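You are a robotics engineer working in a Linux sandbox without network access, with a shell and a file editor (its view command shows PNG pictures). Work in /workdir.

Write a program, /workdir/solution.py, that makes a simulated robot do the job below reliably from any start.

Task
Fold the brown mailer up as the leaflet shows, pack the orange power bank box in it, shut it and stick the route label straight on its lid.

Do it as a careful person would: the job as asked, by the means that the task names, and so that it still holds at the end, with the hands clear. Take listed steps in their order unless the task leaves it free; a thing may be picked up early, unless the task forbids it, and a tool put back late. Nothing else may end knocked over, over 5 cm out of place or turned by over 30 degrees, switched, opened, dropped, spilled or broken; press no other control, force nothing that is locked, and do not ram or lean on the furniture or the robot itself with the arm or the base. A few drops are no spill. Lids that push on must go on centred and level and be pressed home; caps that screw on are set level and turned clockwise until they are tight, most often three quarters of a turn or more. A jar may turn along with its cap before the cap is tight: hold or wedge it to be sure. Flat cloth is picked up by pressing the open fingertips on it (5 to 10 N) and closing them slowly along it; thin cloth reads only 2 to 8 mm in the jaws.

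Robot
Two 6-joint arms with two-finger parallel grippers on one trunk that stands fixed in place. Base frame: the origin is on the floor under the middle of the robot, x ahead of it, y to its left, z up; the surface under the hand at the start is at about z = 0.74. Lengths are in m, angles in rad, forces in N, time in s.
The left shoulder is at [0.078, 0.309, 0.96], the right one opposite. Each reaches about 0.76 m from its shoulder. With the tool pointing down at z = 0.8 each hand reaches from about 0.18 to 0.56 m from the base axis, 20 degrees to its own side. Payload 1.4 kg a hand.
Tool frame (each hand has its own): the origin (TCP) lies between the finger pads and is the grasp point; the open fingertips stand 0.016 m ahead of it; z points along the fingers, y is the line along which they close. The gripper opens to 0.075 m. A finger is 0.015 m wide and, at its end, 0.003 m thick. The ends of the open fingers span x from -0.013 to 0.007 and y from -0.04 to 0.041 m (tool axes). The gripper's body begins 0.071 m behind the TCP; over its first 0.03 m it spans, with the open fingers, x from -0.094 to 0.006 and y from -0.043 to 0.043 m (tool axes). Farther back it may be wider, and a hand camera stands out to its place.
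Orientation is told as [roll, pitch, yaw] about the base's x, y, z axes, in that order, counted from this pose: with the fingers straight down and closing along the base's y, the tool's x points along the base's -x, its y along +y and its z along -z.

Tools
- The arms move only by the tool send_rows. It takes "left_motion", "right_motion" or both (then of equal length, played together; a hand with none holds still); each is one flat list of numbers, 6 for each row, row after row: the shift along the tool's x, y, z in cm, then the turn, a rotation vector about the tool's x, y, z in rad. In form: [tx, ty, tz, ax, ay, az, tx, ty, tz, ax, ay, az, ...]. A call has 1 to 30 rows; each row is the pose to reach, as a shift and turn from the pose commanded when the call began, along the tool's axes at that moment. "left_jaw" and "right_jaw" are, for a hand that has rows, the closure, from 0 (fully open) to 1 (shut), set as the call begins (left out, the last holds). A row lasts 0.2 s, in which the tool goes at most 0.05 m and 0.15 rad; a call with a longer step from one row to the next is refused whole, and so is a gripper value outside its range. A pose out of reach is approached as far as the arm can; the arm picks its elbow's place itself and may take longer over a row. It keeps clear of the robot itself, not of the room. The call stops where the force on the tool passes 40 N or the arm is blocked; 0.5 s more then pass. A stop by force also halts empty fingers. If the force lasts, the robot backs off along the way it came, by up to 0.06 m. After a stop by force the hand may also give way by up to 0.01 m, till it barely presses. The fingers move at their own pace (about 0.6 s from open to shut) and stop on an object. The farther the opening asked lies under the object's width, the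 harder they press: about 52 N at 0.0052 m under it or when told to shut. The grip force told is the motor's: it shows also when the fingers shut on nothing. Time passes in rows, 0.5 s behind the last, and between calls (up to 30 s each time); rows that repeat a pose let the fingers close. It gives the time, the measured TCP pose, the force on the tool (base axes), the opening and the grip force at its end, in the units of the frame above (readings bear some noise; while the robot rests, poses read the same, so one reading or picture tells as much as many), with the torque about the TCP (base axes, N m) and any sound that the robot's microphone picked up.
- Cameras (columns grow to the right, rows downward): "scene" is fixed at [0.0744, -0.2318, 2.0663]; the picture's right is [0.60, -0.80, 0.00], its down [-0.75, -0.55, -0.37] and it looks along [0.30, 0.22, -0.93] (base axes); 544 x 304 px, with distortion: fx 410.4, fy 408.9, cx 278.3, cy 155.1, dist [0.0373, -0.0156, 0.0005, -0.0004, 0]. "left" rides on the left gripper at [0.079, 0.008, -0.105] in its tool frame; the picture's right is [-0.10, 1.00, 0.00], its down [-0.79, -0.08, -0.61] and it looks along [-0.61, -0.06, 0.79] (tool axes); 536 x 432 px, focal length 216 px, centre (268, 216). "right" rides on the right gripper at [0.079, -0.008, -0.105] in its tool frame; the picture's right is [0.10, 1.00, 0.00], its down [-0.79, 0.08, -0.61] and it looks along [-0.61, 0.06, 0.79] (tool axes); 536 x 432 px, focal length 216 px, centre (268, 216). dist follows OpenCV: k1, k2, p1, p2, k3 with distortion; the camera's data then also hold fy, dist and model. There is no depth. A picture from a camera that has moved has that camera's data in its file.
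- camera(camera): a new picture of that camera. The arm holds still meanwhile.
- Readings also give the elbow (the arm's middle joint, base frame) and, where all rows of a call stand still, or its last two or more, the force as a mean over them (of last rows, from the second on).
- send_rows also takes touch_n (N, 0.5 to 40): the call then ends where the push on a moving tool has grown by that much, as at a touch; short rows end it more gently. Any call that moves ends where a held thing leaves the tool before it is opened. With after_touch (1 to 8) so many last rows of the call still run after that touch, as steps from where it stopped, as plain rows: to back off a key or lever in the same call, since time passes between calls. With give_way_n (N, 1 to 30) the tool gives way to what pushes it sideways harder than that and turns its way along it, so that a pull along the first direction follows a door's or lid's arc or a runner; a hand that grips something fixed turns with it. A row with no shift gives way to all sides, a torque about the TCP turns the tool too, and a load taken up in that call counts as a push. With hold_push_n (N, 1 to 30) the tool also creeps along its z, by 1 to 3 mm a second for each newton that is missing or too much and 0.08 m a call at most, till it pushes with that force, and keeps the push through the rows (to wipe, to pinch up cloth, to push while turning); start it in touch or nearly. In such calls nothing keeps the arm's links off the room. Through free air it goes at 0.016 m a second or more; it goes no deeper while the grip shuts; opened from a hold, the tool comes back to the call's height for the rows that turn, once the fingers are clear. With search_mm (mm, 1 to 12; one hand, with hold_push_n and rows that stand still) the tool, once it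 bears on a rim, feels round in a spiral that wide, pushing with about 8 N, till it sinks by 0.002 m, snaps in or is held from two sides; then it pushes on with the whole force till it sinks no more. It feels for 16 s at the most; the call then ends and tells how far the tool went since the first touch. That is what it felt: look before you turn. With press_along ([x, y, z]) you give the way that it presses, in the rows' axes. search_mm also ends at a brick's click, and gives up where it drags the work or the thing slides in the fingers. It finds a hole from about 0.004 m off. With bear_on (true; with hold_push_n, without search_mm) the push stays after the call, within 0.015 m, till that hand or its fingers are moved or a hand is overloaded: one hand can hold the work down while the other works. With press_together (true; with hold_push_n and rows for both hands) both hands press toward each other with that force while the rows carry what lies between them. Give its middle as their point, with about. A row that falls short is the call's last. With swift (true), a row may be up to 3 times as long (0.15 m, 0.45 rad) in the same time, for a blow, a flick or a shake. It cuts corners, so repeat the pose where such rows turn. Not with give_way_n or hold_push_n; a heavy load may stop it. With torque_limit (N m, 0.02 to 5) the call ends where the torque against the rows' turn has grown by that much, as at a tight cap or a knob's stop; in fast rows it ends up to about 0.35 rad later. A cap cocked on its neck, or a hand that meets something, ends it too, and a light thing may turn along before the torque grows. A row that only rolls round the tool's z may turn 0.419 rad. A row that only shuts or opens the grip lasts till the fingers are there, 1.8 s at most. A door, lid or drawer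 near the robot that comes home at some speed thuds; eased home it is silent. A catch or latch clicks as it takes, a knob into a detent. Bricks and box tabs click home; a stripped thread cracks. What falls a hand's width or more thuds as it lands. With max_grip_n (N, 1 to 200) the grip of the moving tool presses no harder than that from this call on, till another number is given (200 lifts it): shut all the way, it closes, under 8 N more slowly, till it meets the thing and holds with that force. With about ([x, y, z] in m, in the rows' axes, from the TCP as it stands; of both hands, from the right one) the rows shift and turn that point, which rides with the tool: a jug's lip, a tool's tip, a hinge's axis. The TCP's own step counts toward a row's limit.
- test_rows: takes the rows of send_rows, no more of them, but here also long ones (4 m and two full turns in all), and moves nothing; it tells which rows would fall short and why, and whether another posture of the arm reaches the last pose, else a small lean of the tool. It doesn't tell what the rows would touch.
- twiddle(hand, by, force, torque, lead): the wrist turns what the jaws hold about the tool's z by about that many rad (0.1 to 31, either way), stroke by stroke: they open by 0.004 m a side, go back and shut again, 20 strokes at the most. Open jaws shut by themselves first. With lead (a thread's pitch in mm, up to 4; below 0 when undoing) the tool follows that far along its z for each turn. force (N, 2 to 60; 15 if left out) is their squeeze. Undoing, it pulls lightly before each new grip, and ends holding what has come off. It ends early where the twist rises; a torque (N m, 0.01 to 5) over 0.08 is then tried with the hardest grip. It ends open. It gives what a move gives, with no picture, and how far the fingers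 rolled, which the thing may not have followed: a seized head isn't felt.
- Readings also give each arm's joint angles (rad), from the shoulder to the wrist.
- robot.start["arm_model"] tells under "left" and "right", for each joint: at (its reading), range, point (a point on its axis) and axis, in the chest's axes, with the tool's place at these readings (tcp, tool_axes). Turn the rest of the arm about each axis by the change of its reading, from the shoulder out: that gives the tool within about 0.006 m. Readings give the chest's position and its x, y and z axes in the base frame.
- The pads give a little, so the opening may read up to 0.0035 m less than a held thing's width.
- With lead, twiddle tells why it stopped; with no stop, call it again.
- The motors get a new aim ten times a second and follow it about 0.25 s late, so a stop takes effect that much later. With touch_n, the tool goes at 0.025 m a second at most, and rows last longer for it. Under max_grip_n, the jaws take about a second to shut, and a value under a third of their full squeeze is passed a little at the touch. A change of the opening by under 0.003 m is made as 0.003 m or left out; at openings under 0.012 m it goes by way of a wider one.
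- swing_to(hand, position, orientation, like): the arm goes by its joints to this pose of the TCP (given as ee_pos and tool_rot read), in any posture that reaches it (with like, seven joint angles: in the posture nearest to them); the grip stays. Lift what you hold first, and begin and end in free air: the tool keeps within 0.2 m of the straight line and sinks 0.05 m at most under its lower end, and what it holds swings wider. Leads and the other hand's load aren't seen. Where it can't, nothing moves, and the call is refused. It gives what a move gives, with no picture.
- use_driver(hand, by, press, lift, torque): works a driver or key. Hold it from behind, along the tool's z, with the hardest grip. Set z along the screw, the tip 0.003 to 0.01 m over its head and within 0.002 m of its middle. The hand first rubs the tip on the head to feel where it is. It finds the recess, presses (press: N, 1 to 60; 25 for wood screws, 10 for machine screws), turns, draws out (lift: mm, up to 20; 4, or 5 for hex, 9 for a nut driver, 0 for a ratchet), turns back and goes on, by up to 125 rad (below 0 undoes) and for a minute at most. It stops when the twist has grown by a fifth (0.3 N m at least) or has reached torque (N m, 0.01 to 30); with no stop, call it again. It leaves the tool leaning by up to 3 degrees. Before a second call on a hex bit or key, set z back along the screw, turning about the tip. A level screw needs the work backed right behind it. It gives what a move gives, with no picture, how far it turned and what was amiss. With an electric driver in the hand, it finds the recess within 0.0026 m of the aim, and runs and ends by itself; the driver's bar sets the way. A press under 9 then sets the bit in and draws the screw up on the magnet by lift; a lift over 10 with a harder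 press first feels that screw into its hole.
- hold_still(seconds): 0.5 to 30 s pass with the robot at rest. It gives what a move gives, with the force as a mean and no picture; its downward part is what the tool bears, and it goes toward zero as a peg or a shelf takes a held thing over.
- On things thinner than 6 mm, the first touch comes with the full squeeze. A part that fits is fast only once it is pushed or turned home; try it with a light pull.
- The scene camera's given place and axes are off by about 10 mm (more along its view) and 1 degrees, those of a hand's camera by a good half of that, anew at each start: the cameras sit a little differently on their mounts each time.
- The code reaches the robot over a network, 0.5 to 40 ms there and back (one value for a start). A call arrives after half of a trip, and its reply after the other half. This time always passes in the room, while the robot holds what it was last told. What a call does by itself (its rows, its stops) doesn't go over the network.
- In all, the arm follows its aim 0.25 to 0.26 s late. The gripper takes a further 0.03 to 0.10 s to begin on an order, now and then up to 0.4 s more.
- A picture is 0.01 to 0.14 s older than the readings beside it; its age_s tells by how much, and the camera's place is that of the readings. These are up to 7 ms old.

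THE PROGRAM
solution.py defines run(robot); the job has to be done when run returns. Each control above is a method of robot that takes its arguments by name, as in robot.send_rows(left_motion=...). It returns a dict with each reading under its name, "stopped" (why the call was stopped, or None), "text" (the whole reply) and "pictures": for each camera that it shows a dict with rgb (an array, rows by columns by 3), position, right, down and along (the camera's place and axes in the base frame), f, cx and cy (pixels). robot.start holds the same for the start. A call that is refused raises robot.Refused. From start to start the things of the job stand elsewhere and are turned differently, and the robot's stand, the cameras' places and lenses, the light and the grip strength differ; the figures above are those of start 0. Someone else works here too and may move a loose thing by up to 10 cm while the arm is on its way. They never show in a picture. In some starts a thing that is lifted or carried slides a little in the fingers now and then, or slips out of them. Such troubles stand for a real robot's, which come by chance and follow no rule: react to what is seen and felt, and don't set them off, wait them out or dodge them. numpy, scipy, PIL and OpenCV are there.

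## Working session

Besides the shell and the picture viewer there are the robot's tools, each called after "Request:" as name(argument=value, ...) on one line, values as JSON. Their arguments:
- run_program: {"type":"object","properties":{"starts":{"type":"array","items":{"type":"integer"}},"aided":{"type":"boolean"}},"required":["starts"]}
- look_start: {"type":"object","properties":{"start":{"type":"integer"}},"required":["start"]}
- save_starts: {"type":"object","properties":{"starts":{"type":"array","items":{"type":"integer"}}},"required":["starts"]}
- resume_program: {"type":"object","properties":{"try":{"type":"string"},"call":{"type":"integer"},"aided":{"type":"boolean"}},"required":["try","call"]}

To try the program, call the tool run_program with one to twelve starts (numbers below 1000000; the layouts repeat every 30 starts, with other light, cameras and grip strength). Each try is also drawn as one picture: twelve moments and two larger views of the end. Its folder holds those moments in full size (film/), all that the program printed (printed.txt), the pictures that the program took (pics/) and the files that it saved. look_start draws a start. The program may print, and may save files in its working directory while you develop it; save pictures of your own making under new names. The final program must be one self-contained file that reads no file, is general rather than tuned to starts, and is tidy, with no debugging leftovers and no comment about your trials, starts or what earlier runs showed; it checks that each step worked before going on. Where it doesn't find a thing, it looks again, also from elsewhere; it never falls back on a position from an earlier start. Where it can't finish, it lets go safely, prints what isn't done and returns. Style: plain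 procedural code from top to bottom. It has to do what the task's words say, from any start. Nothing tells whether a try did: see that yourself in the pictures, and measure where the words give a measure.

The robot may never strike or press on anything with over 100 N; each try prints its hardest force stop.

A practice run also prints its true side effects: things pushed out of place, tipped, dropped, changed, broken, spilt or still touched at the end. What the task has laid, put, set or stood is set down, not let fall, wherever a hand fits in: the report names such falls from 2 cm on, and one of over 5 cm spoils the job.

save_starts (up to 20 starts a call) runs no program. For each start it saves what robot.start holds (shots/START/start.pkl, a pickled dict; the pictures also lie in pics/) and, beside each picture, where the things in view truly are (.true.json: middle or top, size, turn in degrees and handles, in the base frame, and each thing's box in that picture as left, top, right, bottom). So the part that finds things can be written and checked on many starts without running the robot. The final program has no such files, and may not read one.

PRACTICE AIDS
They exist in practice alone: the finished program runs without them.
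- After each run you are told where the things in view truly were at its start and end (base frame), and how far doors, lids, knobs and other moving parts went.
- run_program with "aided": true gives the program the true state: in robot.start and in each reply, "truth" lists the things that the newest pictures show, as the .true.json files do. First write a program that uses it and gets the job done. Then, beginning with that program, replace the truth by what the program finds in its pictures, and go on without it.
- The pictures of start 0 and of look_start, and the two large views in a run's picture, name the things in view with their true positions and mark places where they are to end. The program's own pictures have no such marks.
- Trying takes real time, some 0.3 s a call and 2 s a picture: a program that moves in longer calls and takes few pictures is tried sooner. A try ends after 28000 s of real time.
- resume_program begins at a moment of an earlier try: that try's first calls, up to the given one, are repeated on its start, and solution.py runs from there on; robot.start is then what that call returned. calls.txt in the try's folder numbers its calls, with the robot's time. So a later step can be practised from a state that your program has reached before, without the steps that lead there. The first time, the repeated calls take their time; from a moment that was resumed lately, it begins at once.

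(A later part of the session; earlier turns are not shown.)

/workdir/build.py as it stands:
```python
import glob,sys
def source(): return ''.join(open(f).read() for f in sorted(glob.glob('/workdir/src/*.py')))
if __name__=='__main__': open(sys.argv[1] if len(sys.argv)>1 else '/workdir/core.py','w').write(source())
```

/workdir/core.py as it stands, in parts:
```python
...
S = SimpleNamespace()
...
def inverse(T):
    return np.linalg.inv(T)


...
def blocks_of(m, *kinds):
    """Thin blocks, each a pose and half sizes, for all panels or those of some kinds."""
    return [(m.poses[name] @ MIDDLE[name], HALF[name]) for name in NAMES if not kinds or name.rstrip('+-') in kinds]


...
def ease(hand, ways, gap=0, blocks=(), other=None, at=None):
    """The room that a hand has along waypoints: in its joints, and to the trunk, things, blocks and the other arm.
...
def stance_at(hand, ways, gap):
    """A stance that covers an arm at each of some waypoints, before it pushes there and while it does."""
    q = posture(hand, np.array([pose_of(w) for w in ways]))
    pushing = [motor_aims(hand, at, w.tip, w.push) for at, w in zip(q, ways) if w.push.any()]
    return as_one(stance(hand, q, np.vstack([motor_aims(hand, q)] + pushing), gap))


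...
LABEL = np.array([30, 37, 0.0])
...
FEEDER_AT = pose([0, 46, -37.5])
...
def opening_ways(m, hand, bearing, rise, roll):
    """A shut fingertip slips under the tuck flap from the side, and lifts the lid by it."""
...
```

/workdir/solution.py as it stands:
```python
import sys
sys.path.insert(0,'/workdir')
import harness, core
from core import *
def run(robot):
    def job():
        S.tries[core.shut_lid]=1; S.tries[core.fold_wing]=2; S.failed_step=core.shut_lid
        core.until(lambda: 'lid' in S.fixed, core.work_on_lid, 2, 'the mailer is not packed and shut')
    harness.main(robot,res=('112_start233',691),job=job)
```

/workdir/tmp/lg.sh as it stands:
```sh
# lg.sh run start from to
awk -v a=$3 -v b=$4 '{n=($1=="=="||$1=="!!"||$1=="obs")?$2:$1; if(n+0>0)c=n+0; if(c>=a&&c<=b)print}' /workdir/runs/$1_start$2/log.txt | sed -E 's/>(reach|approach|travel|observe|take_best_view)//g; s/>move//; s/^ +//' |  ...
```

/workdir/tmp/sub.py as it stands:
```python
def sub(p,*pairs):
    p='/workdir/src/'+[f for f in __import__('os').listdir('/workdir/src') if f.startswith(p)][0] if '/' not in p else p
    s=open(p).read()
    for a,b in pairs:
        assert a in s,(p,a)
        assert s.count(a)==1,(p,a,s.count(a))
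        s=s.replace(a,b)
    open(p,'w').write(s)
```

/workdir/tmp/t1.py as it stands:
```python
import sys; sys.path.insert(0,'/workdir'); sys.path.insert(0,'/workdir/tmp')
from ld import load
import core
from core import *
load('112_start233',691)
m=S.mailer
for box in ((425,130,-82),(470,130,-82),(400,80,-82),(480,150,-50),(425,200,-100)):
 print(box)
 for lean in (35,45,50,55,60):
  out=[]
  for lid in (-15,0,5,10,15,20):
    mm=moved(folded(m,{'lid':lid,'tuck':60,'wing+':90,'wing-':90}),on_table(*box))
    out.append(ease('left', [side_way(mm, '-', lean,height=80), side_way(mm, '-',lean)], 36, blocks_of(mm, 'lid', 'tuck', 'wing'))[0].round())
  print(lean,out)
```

Request:
resume_program(try="112_start233", call=691, aided=true)

```text
start 233: the program ran to its end; ended at 1267 s after 52 calls; force stops 0; side effects: none; picture: runs/118_start233/film.png
truly, at the start (base frame, m): brown mailer middle [0.374, 0.12, 0.741], turned -128.0 degrees; orange power bank box middle [0.465, 0.417, 0.755], turned -120.0 degrees; brown mailer inside top [0.377, 0.118, 0.743], turned -128.0 degrees; route label middle [0.411, -0.183, 0.815], turned -125.0 degrees; brown mailer right inner wall middle [0.262, -0.025, 0.741], turned to -0.0 degrees (shut 90.0, open 0.0); brown mailer right wall top middle [0.282, 0.001, 0.741], turned to -0.0 degrees (shut 90.0, open 0.0); brown mailer right outer wall middle [0.302, 0.027, 0.741], turned to -0.0 degrees (shut 90.0, open 0.0); brown mailer right back ear middle [0.371, -0.014, 0.741], turned to 0.0 degrees (shut 90.0, open 0.0); brown mailer right front ear middle [0.245, 0.084, 0.741], turned to -0.0 degrees (shut 90.0, open 0.0); brown mailer left front ear middle [0.376, 0.254, 0.741], turned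 to -0.0 degrees (shut 90.0, open 0.0); brown mailer right lid wing middle [0.441, -0.056, 0.741], turned to 0.0 degrees (shut 90.0, open 0.0); brown mailer front wall middle [0.31, 0.169, 0.741], turned to 0.0 degrees (shut 90.0, open 0.0); brown mailer back wall middle [0.438, 0.07, 0.741], turned to -0.0 degrees (shut 90.0, open 0.0); brown mailer left outer wall middle [0.446, 0.213, 0.741], turned to -0.0 degrees (shut 90.0, open 0.0); brown mailer left wall top middle [0.466, 0.239, 0.741], turned to -0.0 degrees (shut 90.0, open 0.0); brown mailer left inner wall middle [0.486, 0.265, 0.741], turned to -0.0 degrees (shut 90.0, open 0.0)
truly, at the end (base frame, m): route label middle [0.411, -0.183, 0.815], turned -125.0 degrees; brown mailer left wall top middle [0.443, 0.219, 0.801], turned to 84.8 degrees (shut 90.0, open 0.0); brown mailer front wall middle [0.411, 0.124, 0.771], turned to 89.1 degrees (shut 90.0, open 0.0); brown mailer tuck flap middle [0.414, 0.125, 0.77], turned to 88.2 degrees (shut 90.0, open 0.0); brown mailer left outer wall middle [0.442, 0.222, 0.771], turned to 89.5 degrees (shut 90.0, open 0.0); brown mailer left lid wing middle [0.446, 0.209, 0.777], turned to 95.3 degrees (shut 90.0, open 0.0); brown mailer left inner wall middle [0.444, 0.215, 0.772], turned to 94.5 degrees (shut 90.0, open 0.0); brown mailer lid middle [0.462, 0.136, 0.798], turned to 91.4 degrees (shut 90.0, open 0.0); brown mailer right front ear middle [0.453, 0.046, 0.77], turned to 89.4 degrees (shut 90.0, open 0.0); brown mailer right wall top middle [0.481, 0.053, 0.801], turned to 88.2 degrees (shut 90.0, open 0.0); brown mailer right lid wing middle [0.481, 0.061, 0.777], turned to 89.0 degrees (shut 90.0, open 0.0); brown mailer right inner wall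 middle [0.481, 0.057, 0.772], turned to 91.1 degrees (shut 90.0, open 0.0); brown mailer right outer wall middle [0.482, 0.05, 0.771], turned to 89.5 degrees (shut 90.0, open 0.0); brown mailer back wall middle [0.512, 0.148, 0.771], turned to 91.3 degrees (shut 90.0, open 0.0); label feeder middle [0.449, -0.21, 0.777], turned -125.0 degrees; mailer leaflet middle [0.8, 0.173, 0.873], turned -88.0 degrees
truly, parts that move: brown mailer right inner wall turns from 90 (shut) to 0 (open) degrees: -0 at the start, -0 to 98.3 on the way, 91.1 at the end; brown mailer right wall top turns from 90 (shut) to 0 (open) degrees: -0 at the start, -0 to 88.2 on the way, 88.2 at the end; brown mailer right outer wall turns from 90 (shut) to 0 (open) degrees: -0 at the start, -0 to 90.4 on the way, 89.5 at the end; brown mailer right back ear turns from 90 (shut) to 0 (open) degrees: 0 at the start, 0 to 0 on the way, 0 at the end; brown mailer right front ear turns from 90 (shut) to 0 (open) degrees: -0 at the start, -0 to 89.4 on the way, 89.4 at the end; brown mailer left front ear turns from 90 (shut) to 0 (open) degrees: -0 at the start, -0 to 89.5 on the way, 89.4 at the end; brown mailer right lid wing turns from 90 (shut) to 0 (open) degrees: 0 at the start, 0 to 89 on the way, 89 at the end; brown mailer front wall turns from 90 (shut) to 0 (open) degrees: 0 at the start, 0 to 90.7 on the way, 89.1 at the end
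Done.
```

```bash
cd /workdir; bash tmp/lg.sh 118 233 703 800 200
```

```text
703 open_lid:2794>wait tilt5
704 open_lid:2795 l(-126,-36,147)e(2,0,-2)g0/35 li=21 tu=53 box(5,8,-6) bank(429,124,758,95,0)
705 open_lid:2796 r(121,-37,89)e(1,-0,-2)g0/36 
706 open_lid:2798 l(-25,-67,243)e(-1,-0,1)g0/35 
obs 709 slr err(1,0,-0) to+88/82 in+91/98
== 709 shut_lid at (432,122,-86) t=1224 cpu=5
plan 18 bearing=174 rise=50 roll=2 bearing=-50 rise=46 roll=-27
710 shut_lid:2713 l(-30,63,88)e(-1,1,-4)g0/35 
711 shut_lid:2715 r(-13,-13,181)e(-7,2,-3)g0/36 
obs 714 slr err(1,1,0) to+88/82 in+91/98
715 shut_lid:2719 l(-29,65,90)e(0,1,-2)g0/35 r(-9,-11,167)e(-3,-2,-1)g0/36 
716 shut_lid:2722>drive l(-29,52,87)e(-3,0,-1)g0/35 r(-7,-16,153)e(-3,-4,-6)g0/35 li=29 tu=59
717 shut_lid:2722>drive l(-28,52,86)e(0,-0,-1)g0/35 r(-7,-22,145)e(-1,-4,-7)g0/36 li=33 tu=66
718 shut_lid:2722>drive l(-29,48,86)e(2,0,-1)g0/35 r(-7,-36,125)e(0,-4,-4)g0/35 li=44 tu=74
obs 721 slr err(1,1,0) to+88/82 in+91/98
722 shut_lid:2722>drive l(-28,32,84)e(-1,1,1)g0/35 r(-6,-38,111)e(4,-1,7)g0/36 li=50 tu=92 box(-3,7,-1) bank(435,127,758,94,0)
723 shut_lid:2722>drive l(-25,28,83)e(-0,-0,0)g0/35 r(-6,-41,100)e(1,1,5)g0/35 li=56 tu=96 box(-2,3,0) bank(438,129,758,94,0)
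724 shut_lid:2722>drive l(-24,27,82)e(-1,-1,-0)g0/35 r(-10,-39,92)e(-1,4,2)g0/35 li=60 tu=104
fit 398 [0.0, 0.069, 0.004]
fit 399 [0.0, 0.074, 0.004]
obs 727 slr err(2,0,-0) to+88/82 in+91/98?
728 shut_lid:2722>drive l(-24,24,84)e(2,-3,1)g0/35 r(-13,-40,87)e(1,1,-2)g0/35 tu=107 box(-0,17,3) bank(453,130,758,96,0)
fit 394 [0.0, 0.058, 0.0]
fit 401 [0.0, 0.069, 0.0]
obs 731 slr err(1,-1,-1) to+88/82 in+91/98
732 shut_lid:2733>drive l(-23,22,82)e(2,-2,2)g0/35 r(-13,-42,84)e(0,3,6)g0/36 li=64 tu=105 box(-3,14,1) bank(467,133,758,96,0)
733 shut_lid:2733>drive l(-24,16,76)e(5,-1,-4)g0/35 r(-13,-46,72)e(0,4,5)g0/36 li=71
734 shut_lid:2733>drive l(-27,9,77)e(5,3,-1)g0/35 r(-13,-48,69)e(1,3,2)g0/35 ba=91 tu=103
735 shut_lid:2733>drive l(-27,4,71)e(4,4,-3)g0/35 r(-9,-50,61)e(-2,-2,-7)g0/35 li=80 tu=99 box(-2,-3,4) bank(463,134,758,99,0)
736 shut_lid:2735 r(-19,-72,92)e(-2,5,2)g0/36 li=84 tu=95 box(-2,-7,2) bank(456,134,758,102,0)
737 shut_lid:2736 l(-26,3,61)e(3,5,-1)g0/35 fr=89 li=91 tu=88
738 shut_lid:2737>wait 
739 shut_lid:2738 l(-21,6,122)e(8,-0,4)g0/35 
740 shut_lid:2740>check_lid l(-107,2,105)e(1,1,-1)g0/35 
fit 538 [0.0, 0.076, 0.05]
obs 743 slr err(1,-0,-0) tu88/83 to+88/82 in+91/98 wi+89/85
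end 743 t=1267 cpu=13
```

```bash
cd /workdir; PYTHONPATH=tmp python - <<'E'
from sub import sub
sub('l_',
('''def plan_opening(m, hand):
    def hook_rooms(**k):
        ways = opening_ways(m, hand, **k)
        return [ease(hand, ways), ease''','''def plan_opening(m, hand):
    label = [(S.things['feeder'][0] @ inverse(FEEDER_AT), LABEL + 12)]

    def hook_rooms(**k):
        ways = opening_ways(m, hand, **k)
        return [ease(hand, ways, 0, label), ease'''),
('''    around = blocks_of(m), stance_at(hand, opening_ways''','''    around = blocks_of(m) + label, stance_at(hand, opening_ways'''),
('''def tuck_in_ways(m, bearing, rise, roll, further=0):
    """The right fingertip pulls the lid down by its tuck flap, and bends that in till it is past the front wall."""
''','''def tuck_in_ways(m, bearing, rise, roll, further=0):
    """The right fingertip pulls the lid down by its tuck flap, and bends that in till it is past the front wall.

    It goes `further` into a flap that has lagged behind.
    """
'''))
E
python build.py; sed -i 's/^for box in.*/print([plan_opening(m,h).room for h in HANDS]); sys.exit()\n&/' tmp/t1.py; python tmp/t1.py; awk 'length>124' src/*.py; cat tmp/dryall.sh; timeout 400 bash tmp/dryall.sh 3 14
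```

```text
[np.float64(15.228483379961375), np.float64(12.118125394424343)]
cd /workdir; python build.py
L=${@:-$(seq 0 29)}
printf '%s\n' $L | xargs -P2 -I{} sh -c 'timeout 300 python dry.py {} 2>&1 | grep -v Done | tail -5 > tmp/dry/{}.txt'
for n in $L; do cat tmp/dry/$n.txt; done | cut -c1-170
  ! 297 label_lid:3033>take_label>move right trunk 70 hands 308 things -38
315 The label lies 0 mm and 0 degrees off its place.
3 cabyfr(410,60,0) cabyfr(410,60,-85) cabysi(410,200,-92) cabysi(485,170,-82) low: ['7'] t=682 calls=320 cpu=129 mb=352
  ! 210 fold_sides:3023>roll_side>drive>move right trunk 61 hands 8 things 225
  ! 297 label_lid:3033>take_label>move right trunk 99 hands 355 things -34
316 The label lies 0 mm and 0 degrees off its place.
14 cabyfr(390,100,0) cabyfr(430,120,-85) cabysi(390,160,-102) cabysi(425,130,-82) low: [] t=691 calls=321 cpu=58 mb=345
```

```bash
cd /workdir; python build.py solution.py; python -c "import ast;ast.parse(open('solution.py').read())"; wc -l solution.py; cp solution.py tmp/solution_119.py; rm -rf tmp/src_119; cp -r src tmp/src_119
```

```text
3059 solution.py
```

Request:
run_program(starts=[300,302,305,308,309,311,314,319,321,328])

```text
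start 300: the program ran to its end; ended at 1097 s after 633 calls; force stops 0; side effects: none; picture: runs/119_start300/film.png
truly, at the start (base frame, m): brown mailer middle [0.409, -0.014, 0.741], turned -97.0 degrees; orange power bank box middle [0.632, 0.143, 0.755], turned -160.0 degrees; brown mailer inside top [0.413, -0.014, 0.743], turned -97.0 degrees; route label middle [0.513, -0.342, 0.815], turned -119.0 degrees; brown mailer left inner wall middle [0.433, 0.168, 0.741], turned to -0.0 degrees (shut 90.0, open 0.0); label feeder middle [0.554, -0.364, 0.777], turned -119.0 degrees; brown mailer right inner wall middle [0.385, -0.195, 0.741], turned to -0.0 degrees (shut 90.0, open 0.0); brown mailer left wall top middle [0.429, 0.136, 0.741], turned to -0.0 degrees (shut 90.0, open 0.0); brown mailer left front ear middle [0.344, 0.103, 0.741], turned to -0.0 degrees (shut 90.0, open 0.0); brown mailer left outer wall middle [0.425, 0.103, 0.741], turned to -0.0 degrees (shut 90.0, open 0.0); brown mailer right wall top middle [0.39, -0.163, 0.741], turned to -0.0 degrees (shut 90.0, open 0.0); brown mailer right front ear middle [0.316, -0.11, 0.741], turned to -0.0 degrees (shut 90.0, open 0.0); brown mailer right outer wall middle [0.394, -0.131, 0.741], turned to -0.0 degrees (shut 90.0, open 0.0)
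truly, at the end (base frame, m): route label middle [0.439, 0.102, 0.8], turned -83.0 degrees; brown mailer left wall top middle [0.421, 0.21, 0.801], turned to 81.9 degrees (shut 90.0, open 0.0); brown mailer left outer wall middle [0.421, 0.213, 0.771], turned to 89.6 degrees (shut 90.0, open 0.0); brown mailer left inner wall middle [0.422, 0.206, 0.773], turned to 97.3 degrees (shut 90.0, open 0.0); label feeder middle [0.554, -0.364, 0.777], turned -119.0 degrees; brown mailer left lid wing middle [0.424, 0.199, 0.777], turned to 99.6 degrees (shut 90.0, open 0.0)
truly, parts that move: brown mailer left inner wall turns from 90 (shut) to 0 (open) degrees: -0 at the start, -0 to 110.1 on the way, 97.3 at the end; brown mailer right inner wall turns from 90 (shut) to 0 (open) degrees: -0 at the start, -0 to 104.7 on the way, 98 at the end; brown mailer left wall top turns from 90 (shut) to 0 (open) degrees: -0 at the start, -0 to 99.5 on the way, 81.9 at the end; brown mailer left front ear turns from 90 (shut) to 0 (open) degrees: -0 at the start, -9 to 164.5 on the way, 89.4 at the end; brown mailer left outer wall turns from 90 (shut) to 0 (open) degrees: -0 at the start, -0 to 90.4 on the way, 89.6 at the end; brown mailer right wall top turns from 90 (shut) to 0 (open) degrees: -0 at the start, -0 to 99.1 on the way, 81.2 at the end; brown mailer right front ear turns from 90 (shut) to 0 (open) degrees: -0 at the start, -9 to 163.7 on the way, 89.5 at the end; brown mailer right outer wall turns from 90 (shut) to 0 (open) degrees: -0 at the start, -0 to 90.6 on the way, 89.6 at the end
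The label lies 2 mm and 0 degrees off its place.
Done.

start 302: the program ran to its end; ended at 1063 s after 616 calls; force stops 0; side effects: none; picture: runs/119_start302/film.png
truly, at the start (base frame, m): brown mailer middle [0.454, 0.114, 0.741], turned 174.0 degrees; orange power bank box middle [0.335, 0.403, 0.755], turned -104.0 degrees; brown mailer inside top [0.453, 0.11, 0.743], turned 174.0 degrees; route label middle [0.546, -0.262, 0.815], turned -60.0 degrees; brown mailer right front ear middle [0.355, 0.204, 0.741], turned to -0.0 degrees (shut 90.0, open 0.0); brown mailer right wall top middle [0.304, 0.129, 0.741], turned to -0.0 degrees (shut 90.0, open 0.0); brown mailer right outer wall middle [0.336, 0.126, 0.741], turned to -0.0 degrees (shut 90.0, open 0.0); brown mailer right inner wall middle [0.272, 0.132, 0.741], turned to -0.0 degrees (shut 90.0, open 0.0); brown mailer front wall middle [0.462, 0.194, 0.741], turned to 0.0 degrees (shut 90.0, open 0.0); brown mailer right back ear middle [0.339, 0.046, 0.741], turned to 0.0 degrees (shut 90.0, open 0.0); brown mailer back wall middle [0.446, 0.033, 0.741], turned to -0.0 degrees (shut 90.0, open 0.0); brown mailer left front ear middle [0.568, 0.183, 0.741], turned to -0.0 degrees (shut 90.0, open 0.0); brown mailer right lid wing middle [0.34, -0.036, 0.741], turned to 0.0 degrees (shut 90.0, open 0.0); brown mailer left outer wall middle [0.571, 0.103, 0.741], turned to -0.0 degrees (shut 90.0, open 0.0); label feeder middle [0.586, -0.239, 0.777], turned -60.0 degrees; brown mailer tuck flap middle [0.43, -0.121, 0.741], turned to -0.0 degrees (shut 90.0, open 0.0)
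truly, at the end (base frame, m): route label middle [0.431, 0.103, 0.8], turned -83.0 degrees; brown mailer left wall top middle [0.418, 0.21, 0.801], turned to 81.2 degrees (shut 90.0, open 0.0); brown mailer left outer wall middle [0.417, 0.213, 0.771], turned to 89.6 degrees (shut 90.0, open 0.0); brown mailer left inner wall middle [0.418, 0.206, 0.773], turned to 98.0 degrees (shut 90.0, open 0.0); brown mailer left lid wing middle [0.42, 0.197, 0.777], turned to 102.2 degrees (shut 90.0, open 0.0)
truly, parts that move: brown mailer right front ear turns from 90 (shut) to 0 (open) degrees: -0 at the start, -8.7 to 164.1 on the way, 89.5 at the end; brown mailer right wall top turns from 90 (shut) to 0 (open) degrees: -0 at the start, -0 to 99.4 on the way, 80.2 at the end; brown mailer right outer wall turns from 90 (shut) to 0 (open) degrees: -0 at the start, -0 to 90.4 on the way, 89.6 at the end; brown mailer right inner wall turns from 90 (shut) to 0 (open) degrees: -0 at the start, -0 to 106.9 on the way, 99 at the end; brown mailer front wall turns from 90 (shut) to 0 (open) degrees: 0 at the start, 0 to 140.7 on the way, 89.2 at the end; brown mailer right back ear turns from 90 (shut) to 0 (open) degrees: 0 at the start, -78.9 to 159.6 on the way, 89.5 at the end; brown mailer back wall turns from 90 (shut) to 0 (open) degrees: -0 at the start, -0 to 161.5 on the way, 91.3 at the end; brown mailer left front ear turns from 90 (shut) to 0 (open) degrees: -0 at the start, -8.7 to 159.1 on the way, 89.4 at the end
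The label lies 1 mm and 0 degrees off its place.
Done.

start 305: the program ran to its end; ended at 1081 s after 682 calls; force stops 1, the hardest at 40 N; side effects: none; picture: runs/119_start305/film.png
truly, at the start (base frame, m): brown mailer middle [0.264, -0.049, 0.741], turned -88.0 degrees; orange power bank box middle [0.305, 0.244, 0.755], turned -157.0 degrees; brown mailer inside top [0.268, -0.049, 0.743], turned -88.0 degrees; route label middle [0.375, -0.413, 0.815], turned -69.0 degrees; brown mailer left back ear middle [0.34, 0.061, 0.741], turned to 0.0 degrees (shut 90.0, open 0.0); brown mailer left wall top middle [0.259, 0.102, 0.741], turned to -0.0 degrees (shut 90.0, open 0.0); brown mailer left outer wall middle [0.26, 0.069, 0.741], turned to -0.0 degrees (shut 90.0, open 0.0); brown mailer left inner wall middle [0.258, 0.134, 0.741], turned to -0.0 degrees (shut 90.0, open 0.0); brown mailer right back ear middle [0.347, -0.154, 0.741], turned to 0.0 degrees (shut 90.0, open 0.0); brown mailer right inner wall middle [0.27, -0.232, 0.741], turned to -0.0 degrees (shut 90.0, open 0.0); brown mailer right lid wing middle [0.428, -0.142, 0.741], turned to 0.0 degrees (shut 90.0, open 0.0); brown mailer right wall top middle [0.269, -0.2, 0.741], turned to -0.0 degrees (shut 90.0, open 0.0); label feeder middle [0.417, -0.396, 0.777], turned -69.0 degrees; brown mailer left lid wing middle [0.421, 0.054, 0.741], turned to 0.0 degrees (shut 90.0, open 0.0); brown mailer right outer wall middle [0.268, -0.167, 0.741], turned to -0.0 degrees (shut 90.0, open 0.0); brown mailer left front ear middle [0.181, 0.056, 0.741], turned to -0.0 degrees (shut 90.0, open 0.0)
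truly, at the end (base frame, m): brown mailer middle [0.408, -0.077, 0.741], turned -65.0 degrees; orange power bank box middle [0.454, 0.543, 0.755], turned -154.0 degrees; brown mailer inside top [0.412, -0.076, 0.743], turned -65.0 degrees; route label middle [0.375, -0.413, 0.815], turned -69.0 degrees; label feeder middle [0.417, -0.396, 0.777], turned -69.0 degrees; brown mailer right front ear middle [0.385, -0.207, 0.754], turned to -0.0 degrees (shut 90.0, open 0.0)
truly, parts that move: brown mailer left back ear turns from 90 (shut) to 0 (open) degrees: 0 at the start, 0 to 0.1 on the way, 0.1 at the end; brown mailer left wall top turns from 90 (shut) to 0 (open) degrees: -0 at the start, -0 to -0 on the way, -0 at the end; brown mailer left outer wall turns from 90 (shut) to 0 (open) degrees: -0 at the start, -0 to 0.3 on the way, 0 at the end; brown mailer left inner wall turns from 90 (shut) to 0 (open) degrees: -0 at the start, -0 to -0 on the way, -0 at the end; brown mailer right back ear turns from 90 (shut) to 0 (open) degrees: 0 at the start, 0 to 0.1 on the way, 0.1 at the end; brown mailer right inner wall turns from 90 (shut) to 0 (open) degrees: -0 at the start, -0.1 to -0 on the way, -0.1 at the end; brown mailer right lid wing turns from 90 (shut) to 0 (open) degrees: 0 at the start, 0 to 0 on the way, 0 at the end; brown mailer right wall top turns from 90 (shut) to 0 (open) degrees: -0 at the start, -0.1 to -0 on the way, -0.1 at the end
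pinch_front went wrong: stopped in row 4 (right hand): the force on the tool passed its limit at 40 N (the readings are from after the stop); the commanded pose is now the measured one
carry_by_front went wrong: the front wall jams between the fingers
carry_by_front went wrong: the front wall jams between the fingers
pinch_front went wrong: the arm fell short of a pose
carry_by_front went wrong: the front wall jams between the fingers
Not done: the front and back walls are not up

start 308: the program ran to its end; ended at 1158 s after 667 calls; force stops 1, the hardest at 40 N; side effects: none; picture: runs/119_start308/film.png
truly, at the start (base frame, m): brown mailer middle [0.344, 0.185, 0.741], turned -52.0 degrees; orange power bank box middle [0.317, 0.461, 0.755], turned 119.0 degrees; brown mailer inside top [0.347, 0.188, 0.743], turned -52.0 degrees; route label middle [0.382, -0.21, 0.815], turned -62.0 degrees; label feeder middle [0.422, -0.189, 0.777], turned -62.0 degrees; brown mailer left inner wall middle [0.23, 0.329, 0.741], turned to -0.0 degrees (shut 90.0, open 0.0); brown mailer left wall top middle [0.25, 0.303, 0.741], turned to -0.0 degrees (shut 90.0, open 0.0); brown mailer left back ear middle [0.34, 0.319, 0.741], turned to 0.0 degrees (shut 90.0, open 0.0); brown mailer left outer wall middle [0.271, 0.278, 0.741], turned to -0.0 degrees (shut 90.0, open 0.0); brown mailer left lid wing middle [0.409, 0.362, 0.741], turned to 0.0 degrees (shut 90.0, open 0.0); brown mailer left front ear middle [0.215, 0.22, 0.741], turned to -0.0 degrees (shut 90.0, open 0.0); brown mailer back wall middle [0.408, 0.235, 0.741], turned to -0.0 degrees (shut 90.0, open 0.0)
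truly, at the end (base frame, m): route label middle [0.44, 0.102, 0.8], turned -80.0 degrees; brown mailer left wall top middle [0.423, 0.21, 0.801], turned to 82.8 degrees (shut 90.0, open 0.0); brown mailer left inner wall middle [0.424, 0.206, 0.773], turned to 96.4 degrees (shut 90.0, open 0.0); label feeder middle [0.422, -0.189, 0.777], turned -62.0 degrees
truly, parts that move: brown mailer left inner wall turns from 90 (shut) to 0 (open) degrees: -0 at the start, -0 to 109.8 on the way, 96.4 at the end; brown mailer left wall top turns from 90 (shut) to 0 (open) degrees: -0 at the start, -0 to 99.6 on the way, 82.8 at the end; brown mailer left back ear turns from 90 (shut) to 0 (open) degrees: 0 at the start, -78.9 to 150.8 on the way, 89.5 at the end; brown mailer left outer wall turns from 90 (shut) to 0 (open) degrees: -0 at the start, -0 to 90.4 on the way, 89.6 at the end; brown mailer left lid wing turns from 90 (shut) to 0 (open) degrees: 0 at the start, 0 to 169.7 on the way, 98.7 at the end; brown mailer left front ear turns from 90 (shut) to 0 (open) degrees: -0 at the start, -8.5 to 161.7 on the way, 89.4 at the end; brown mailer back wall turns from 90 (shut) to 0 (open) degrees: -0 at the start, -2.2 to 161.6 on the way, 91.3 at the end; brown mailer lid turns from 90 (shut) to 0 (open) degrees: -0 at the start, -52.3 to 91.4 on the way, 91.4 at the end
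Measuring up went wrong: the label feeder is not to be seen
carry_by_front went wrong: stopped in row 1 (left hand): the force on the tool passed its limit at 40 N (the readings are from after the stop); the commanded pose is now the measured one
The label lies 3 mm and 0 degrees off its place.
Done.

start 309: the program ran to its end; ended at 1021 s after 599 calls; force stops 2, the hardest at 40 N; side effects: none; picture: runs/119_start309/film.png
truly, at the start (base frame, m): brown mailer middle [0.39, 0.214, 0.741], turned -70.0 degrees; orange power bank box middle [0.408, 0.486, 0.755], turned 107.0 degrees; brown mailer inside top [0.394, 0.215, 0.743], turned -70.0 degrees; route label middle [0.472, -0.212, 0.815], turned -76.0 degrees; label feeder middle [0.517, -0.2, 0.777], turned -76.0 degrees; brown mailer left inner wall middle [0.326, 0.385, 0.741], turned to -0.0 degrees (shut 90.0, open 0.0); brown mailer left wall top middle [0.338, 0.355, 0.741], turned to -0.0 degrees (shut 90.0, open 0.0); brown mailer left front ear middle [0.278, 0.287, 0.741], turned to -0.0 degrees (shut 90.0, open 0.0); brown mailer left outer wall middle [0.349, 0.325, 0.741], turned to -0.0 degrees (shut 90.0, open 0.0); brown mailer left back ear middle [0.427, 0.342, 0.741], turned to 0.0 degrees (shut 90.0, open 0.0)
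truly, at the end (base frame, m): route label middle [0.426, 0.101, 0.8], turned -79.0 degrees; brown mailer left wall top middle [0.406, 0.21, 0.801], turned to 81.9 degrees (shut 90.0, open 0.0); brown mailer left outer wall middle [0.405, 0.213, 0.771], turned to 89.6 degrees (shut 90.0, open 0.0); brown mailer left inner wall middle [0.407, 0.206, 0.773], turned to 97.3 degrees (shut 90.0, open 0.0); brown mailer left lid wing middle [0.409, 0.199, 0.777], turned to 97.4 degrees (shut 90.0, open 0.0)
truly, parts that move: brown mailer left inner wall turns from 90 (shut) to 0 (open) degrees: -0 at the start, -0 to 109.7 on the way, 97.3 at the end; brown mailer left wall top turns from 90 (shut) to 0 (open) degrees: -0 at the start, -0 to 99.4 on the way, 81.9 at the end; brown mailer left front ear turns from 90 (shut) to 0 (open) degrees: -0 at the start, -6.8 to 161.2 on the way, 89.5 at the end; brown mailer left outer wall turns from 90 (shut) to 0 (open) degrees: -0 at the start, -0 to 90.5 on the way, 89.6 at the end; brown mailer left back ear turns from 90 (shut) to 0 (open) degrees: 0 at the start, -77.5 to 162.7 on the way, 89.5 at the end; brown mailer front wall turns from 90 (shut) to 0 (open) degrees: 0 at the start, 0 to 139.8 on the way, 89.2 at the end; brown mailer left lid wing turns from 90 (shut) to 0 (open) degrees: 0 at the start, 0 to 164.1 on the way, 97.4 at the end; brown mailer back wall turns from 90 (shut) to 0 (open) degrees: -0 at the start, -0 to 160.8 on the way, 91.2 at the end
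fold_back went wrong: stopped in row 1 (left hand): the force on the tool passed its limit at 40 N (the readings are from after the stop); the commanded pose is now the measured one
The label lies 4 mm and 0 degrees off its place.
Done.

start 311: the program ran to its end; ended at 996 s after 576 calls; force stops 0; side effects: none; picture: runs/119_start311/film.png
truly, at the start (base frame, m): brown mailer middle [0.44, 0.137, 0.741], turned -39.0 degrees; orange power bank box middle [0.622, 0.478, 0.755], turned -27.0 degrees; brown mailer inside top [0.442, 0.14, 0.743], turned -39.0 degrees; route label middle [0.507, -0.169, 0.815], turned -126.0 degrees; label feeder middle [0.545, -0.195, 0.777], turned -126.0 degrees; brown mailer left lid wing middle [0.463, 0.324, 0.741], turned to 0.0 degrees (shut 90.0, open 0.0); brown mailer left inner wall middle [0.297, 0.251, 0.741], turned to -0.0 degrees (shut 90.0, open 0.0); brown mailer left back ear middle [0.406, 0.266, 0.741], turned to 0.0 degrees (shut 90.0, open 0.0); brown mailer left wall top middle [0.322, 0.231, 0.741], turned to -0.0 degrees (shut 90.0, open 0.0); brown mailer left outer wall middle [0.348, 0.211, 0.741], turned to -0.0 degrees (shut 90.0, open 0.0)
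truly, at the end (base frame, m): brown mailer inside top [0.427, 0.13, 0.743], turned -80.0 degrees; route label middle [0.429, 0.108, 0.8], turned -81.0 degrees; brown mailer left wall top middle [0.409, 0.214, 0.801], turned to 81.7 degrees (shut 90.0, open 0.0); brown mailer left outer wall middle [0.408, 0.217, 0.771], turned to 89.6 degrees (shut 90.0, open 0.0); brown mailer left inner wall middle [0.41, 0.21, 0.773], turned to 97.5 degrees (shut 90.0, open 0.0); brown mailer left lid wing middle [0.412, 0.203, 0.777], turned to 97.8 degrees (shut 90.0, open 0.0)
truly, parts that move: brown mailer left lid wing turns from 90 (shut) to 0 (open) degrees: 0 at the start, 0 to 166.8 on the way, 97.8 at the end; brown mailer left inner wall turns from 90 (shut) to 0 (open) degrees: -0 at the start, -0 to 110.8 on the way, 97.5 at the end; brown mailer left back ear turns from 90 (shut) to 0 (open) degrees: 0 at the start, -78.9 to 161.3 on the way, 89.5 at the end; brown mailer left wall top turns from 90 (shut) to 0 (open) degrees: -0 at the start, -0 to 99.2 on the way, 81.7 at the end; brown mailer left outer wall turns from 90 (shut) to 0 (open) degrees: -0 at the start, -0 to 90.5 on the way, 89.6 at the end; brown mailer back wall turns from 90 (shut) to 0 (open) degrees: -0 at the start, -2.2 to 161.5 on the way, 91.2 at the end; brown mailer lid turns from 90 (shut) to 0 (open) degrees: -0 at the start, -44.6 to 91.4 on the way, 91.4 at the end; brown mailer tuck flap turns from 90 (shut) to 0 (open) degrees: -0 at the start, -5.1 to 116.3 on the way, 88.1 at the end
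The label lies 0 mm and 1 degrees off its place.
Done.

start 314: the program ran to its end; ended at 1080 s after 613 calls; force stops 1, the hardest at 42 N; side effects: none; picture: runs/119_start314/film.png
truly, at the start (base frame, m): brown mailer middle [0.393, 0.093, 0.741], turned 45.0 degrees; orange power bank box middle [0.402, 0.419, 0.755], turned -55.0 degrees; brown mailer inside top [0.39, 0.096, 0.743], turned 45.0 degrees; route label middle [0.404, -0.242, 0.815], turned -64.0 degrees; brown mailer back wall middle [0.336, 0.15, 0.741], turned to -0.0 degrees (shut 90.0, open 0.0); brown mailer lid middle [0.279, 0.206, 0.741], turned to -0.0 degrees (shut 90.0, open 0.0); brown mailer right lid wing middle [0.349, 0.276, 0.741], turned to 0.0 degrees (shut 90.0, open 0.0); brown mailer right back ear middle [0.412, 0.225, 0.741], turned to 0.0 degrees (shut 90.0, open 0.0); brown mailer tuck flap middle [0.226, 0.259, 0.741], turned to -0.0 degrees (shut 90.0, open 0.0); brown mailer left inner wall middle [0.264, -0.037, 0.741], turned to -0.0 degrees (shut 90.0, open 0.0); brown mailer right outer wall middle [0.476, 0.176, 0.741], turned to -0.0 degrees (shut 90.0, open 0.0); brown mailer left lid wing middle [0.21, 0.136, 0.741], turned to 0.0 degrees (shut 90.0, open 0.0); brown mailer left wall top middle [0.287, -0.014, 0.741], turned to -0.0 degrees (shut 90.0, open 0.0); brown mailer left back ear middle [0.261, 0.073, 0.741], turned to 0.0 degrees (shut 90.0, open 0.0); brown mailer left outer wall middle [0.31, 0.009, 0.741], turned to -0.0 degrees (shut 90.0, open 0.0); brown mailer right wall top middle [0.5, 0.2, 0.741], turned to -0.0 degrees (shut 90.0, open 0.0)
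truly, at the end (base frame, m): route label middle [0.429, 0.106, 0.8], turned -80.0 degrees; label feeder middle [0.445, -0.223, 0.777], turned -64.0 degrees; brown mailer left wall top middle [0.413, 0.214, 0.801], turned to 81.0 degrees (shut 90.0, open 0.0); brown mailer left outer wall middle [0.413, 0.217, 0.771], turned to 89.6 degrees (shut 90.0, open 0.0); brown mailer left inner wall middle [0.414, 0.21, 0.773], turned to 98.2 degrees (shut 90.0, open 0.0)
truly, parts that move: brown mailer back wall turns from 90 (shut) to 0 (open) degrees: -0 at the start, -0.1 to 161.6 on the way, 91.2 at the end; brown mailer lid turns from 90 (shut) to 0 (open) degrees: -0 at the start, -51.4 to 91.4 on the way, 91.4 at the end; brown mailer right lid wing turns from 90 (shut) to 0 (open) degrees: 0 at the start, 0 to 166.3 on the way, 98.5 at the end; brown mailer right back ear turns from 90 (shut) to 0 (open) degrees: 0 at the start, -78.9 to 155.2 on the way, 89.5 at the end; brown mailer tuck flap turns from 90 (shut) to 0 (open) degrees: -0 at the start, -5.1 to 116.2 on the way, 88.1 at the end; brown mailer left inner wall turns from 90 (shut) to 0 (open) degrees: -0 at the start, -0.6 to 103.8 on the way, 98.2 at the end; brown mailer right outer wall turns from 90 (shut) to 0 (open) degrees: -0 at the start, -0 to 90.5 on the way, 89.6 at the end; brown mailer left lid wing turns from 90 (shut) to 0 (open) degrees: 0 at the start, 0 to 165.1 on the way, 98 at the end
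fold_back went wrong: stopped in row 1 (left hand): the force on the tool passed its limit at 42 N (the readings are from after the stop); the commanded pose is now the measured one
roll_side went wrong: the arm fell short of a pose
The label lies 1 mm and 0 degrees off its place.
Done.

start 319: the program ran to its end; ended at 1010 s after 593 calls; force stops 0; side effects: none; picture: runs/119_start319/film.png
truly, at the start (base frame, m): brown mailer middle [0.409, 0.23, 0.741], turned -27.0 degrees; orange power bank box middle [0.368, 0.548, 0.755], turned -144.0 degrees; brown mailer inside top [0.41, 0.234, 0.743], turned -27.0 degrees; route label middle [0.519, -0.117, 0.815], turned -99.0 degrees; brown mailer left back ear middle [0.35, 0.35, 0.741], turned to 0.0 degrees (shut 90.0, open 0.0); brown mailer left lid wing middle [0.395, 0.418, 0.741], turned to 0.0 degrees (shut 90.0, open 0.0); brown mailer left wall top middle [0.275, 0.3, 0.741], turned to -0.0 degrees (shut 90.0, open 0.0); brown mailer left outer wall middle [0.304, 0.285, 0.741], turned to -0.0 degrees (shut 90.0, open 0.0); brown mailer left inner wall middle [0.246, 0.315, 0.741], turned to -0.0 degrees (shut 90.0, open 0.0); brown mailer back wall middle [0.446, 0.302, 0.741], turned to -0.0 degrees (shut 90.0, open 0.0); brown mailer lid middle [0.483, 0.373, 0.741], turned to -0.0 degrees (shut 90.0, open 0.0); brown mailer left front ear middle [0.277, 0.209, 0.741], turned to -0.0 degrees (shut 90.0, open 0.0); brown mailer tuck flap middle [0.518, 0.44, 0.741], turned to -0.0 degrees (shut 90.0, open 0.0); brown mailer front wall middle [0.371, 0.159, 0.741], turned to 0.0 degrees (shut 90.0, open 0.0); brown mailer right lid wing middle [0.57, 0.327, 0.741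], turned to 0.0 degrees (shut 90.0, open 0.0); brown mailer right back ear middle [0.541, 0.251, 0.741], turned to 0.0 degrees (shut 90.0, open 0.0)
truly, at the end (base frame, m): route label middle [0.435, 0.108, 0.8], turned -82.0 degrees; brown mailer left wall top middle [0.42, 0.216, 0.801], turned to 81.2 degrees (shut 90.0, open 0.0); brown mailer left front ear middle [0.391, 0.212, 0.77], turned to 89.4 degrees (shut 90.0, open 0.0); brown mailer left outer wall middle [0.419, 0.219, 0.771], turned to 89.6 degrees (shut 90.0, open 0.0); brown mailer left inner wall middle [0.42, 0.212, 0.773], turned to 98.0 degrees (shut 90.0, open 0.0); brown mailer left lid wing middle [0.423, 0.204, 0.777], turned to 100.1 degrees (shut 90.0, open 0.0)
truly, parts that move: brown mailer left back ear turns from 90 (shut) to 0 (open) degrees: 0 at the start, -75.9 to 163.2 on the way, 89.5 at the end; brown mailer left lid wing turns from 90 (shut) to 0 (open) degrees: 0 at the start, 0 to 168.6 on the way, 100.1 at the end; brown mailer left wall top turns from 90 (shut) to 0 (open) degrees: -0 at the start, -0 to 99.5 on the way, 81.2 at the end; brown mailer left outer wall turns from 90 (shut) to 0 (open) degrees: -0 at the start, -0 to 90.4 on the way, 89.6 at the end; brown mailer left inner wall turns from 90 (shut) to 0 (open) degrees: -0 at the start, -0 to 110.6 on the way, 98 at the end; brown mailer back wall turns from 90 (shut) to 0 (open) degrees: -0 at the start, -0.7 to 160.3 on the way, 91.2 at the end; brown mailer lid turns from 90 (shut) to 0 (open) degrees: -0 at the start, -45.7 to 91.5 on the way, 91.4 at the end; brown mailer left front ear turns from 90 (shut) to 0 (open) degrees: -0 at the start, -7.6 to 156.1 on the way, 89.4 at the end
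The label lies 4 mm and 0 degrees off its place.
Done.

start 321: the program ran to its end; ended at 1190 s after 692 calls; force stops 0; side effects: none; picture: runs/119_start321/film.png
truly, at the start (base frame, m): brown mailer middle [0.292, 0.179, 0.741], turned -149.0 degrees; orange power bank box middle [0.415, 0.449, 0.755], turned 80.0 degrees; brown mailer inside top [0.294, 0.176, 0.743], turned -149.0 degrees; route label middle [0.489, -0.269, 0.815], turned -70.0 degrees; label feeder middle [0.532, -0.253, 0.777], turned -70.0 degrees; brown mailer left front ear middle [0.344, 0.303, 0.741], turned to -0.0 degrees (shut 90.0, open 0.0); brown mailer front wall middle [0.251, 0.249, 0.741], turned to 0.0 degrees (shut 90.0, open 0.0); brown mailer right front ear middle [0.159, 0.193, 0.741], turned to -0.0 degrees (shut 90.0, open 0.0); brown mailer left outer wall middle [0.393, 0.24, 0.741], turned to -0.0 degrees (shut 90.0, open 0.0); brown mailer right lid wing middle [0.29, -0.009, 0.741], turned to 0.0 degrees (shut 90.0, open 0.0); brown mailer tuck flap middle [0.413, -0.024, 0.741], turned to -0.0 degrees (shut 90.0, open 0.0); brown mailer left wall top middle [0.422, 0.257, 0.741], turned to -0.0 degrees (shut 90.0, open 0.0); brown mailer left inner wall middle [0.449, 0.273, 0.741], turned to -0.0 degrees (shut 90.0, open 0.0)
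truly, at the end (base frame, m): brown mailer inside top [0.436, 0.131, 0.743], turned -81.0 degrees; route label middle [0.432, 0.107, 0.8], turned -82.0 degrees
truly, parts that move: brown mailer left front ear turns from 90 (shut) to 0 (open) degrees: -0 at the start, -7.5 to 161 on the way, 89.4 at the end; brown mailer front wall turns from 90 (shut) to 0 (open) degrees: 0 at the start, 0 to 140.1 on the way, 89.2 at the end; brown mailer right front ear turns from 90 (shut) to 0 (open) degrees: -0 at the start, -7.5 to 169.9 on the way, 89.4 at the end; brown mailer left outer wall turns from 90 (shut) to 0 (open) degrees: -0 at the start, -0 to 90.4 on the way, 89.6 at the end; brown mailer right lid wing turns from 90 (shut) to 0 (open) degrees: 0 at the start, 0 to 152 on the way, 89.9 at the end; brown mailer tuck flap turns from 90 (shut) to 0 (open) degrees: -0 at the start, -5.4 to 115.3 on the way, 88.2 at the end; brown mailer left wall top turns from 90 (shut) to 0 (open) degrees: -0 at the start, -0 to 99.5 on the way, 81.9 at the end; brown mailer left inner wall turns from 90 (shut) to 0 (open) degrees: -0 at the start, -0 to 110.2 on the way, 97.4 at the end
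The label lies 4 mm and 2 degrees off its place.
Done.

start 328: the program ran to its end; ended at 997 s after 578 calls; force stops 0; side effects: none; picture: runs/119_start328/film.png
truly, at the start (base frame, m): brown mailer middle [0.461, 0.129, 0.741], turned -120.0 degrees; orange power bank box middle [0.524, 0.47, 0.755], turned -110.0 degrees; brown mailer inside top [0.464, 0.127, 0.743], turned -120.0 degrees; route label middle [0.462, -0.218, 0.815], turned -110.0 degrees; label feeder middle [0.505, -0.233, 0.777], turned -110.0 degrees; brown mailer left front ear middle [0.446, 0.262, 0.741], turned to -0.0 degrees (shut 90.0, open 0.0); brown mailer right inner wall middle [0.368, -0.029, 0.741], turned to -0.0 degrees (shut 90.0, open 0.0)
truly, at the end (base frame, m): route label middle [0.433, 0.113, 0.8], turned -80.0 degrees; brown mailer left wall top middle [0.413, 0.217, 0.801], turned to 82.1 degrees (shut 90.0, open 0.0); brown mailer left outer wall middle [0.412, 0.221, 0.771], turned to 89.6 degrees (shut 90.0, open 0.0); brown mailer left inner wall middle [0.413, 0.214, 0.773], turned to 97.1 degrees (shut 90.0, open 0.0); brown mailer left lid wing middle [0.416, 0.205, 0.777], turned to 100.9 degrees (shut 90.0, open 0.0)
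truly, parts that move: brown mailer left front ear turns from 90 (shut) to 0 (open) degrees: -0 at the start, -6.3 to 157.9 on the way, 89.4 at the end; brown mailer right inner wall turns from 90 (shut) to 0 (open) degrees: -0 at the start, -0 to 109.9 on the way, 98.4 at the end; brown mailer front wall turns from 90 (shut) to 0 (open) degrees: 0 at the start, 0 to 139.2 on the way, 89.2 at the end; brown mailer left outer wall turns from 90 (shut) to 0 (open) degrees: -0 at the start, -0 to 90.4 on the way, 89.6 at the end; brown mailer left wall top turns from 90 (shut) to 0 (open) degrees: -0 at the start, -0 to 99.5 on the way, 82.1 at the end; brown mailer left inner wall turns from 90 (shut) to 0 (open) degrees: -0 at the start, -0 to 110.2 on the way, 97.1 at the end; brown mailer right front ear turns from 90 (shut) to 0 (open) degrees: -0 at the start, -6.3 to 167.7 on the way, 89.5 at the end; brown mailer left back ear turns from 90 (shut) to 0 (open) degrees: 0 at the start, -73.3 to 158.4 on the way, 89.5 at the end
The label lies 4 mm and 1 degrees off its place.
Done.
```

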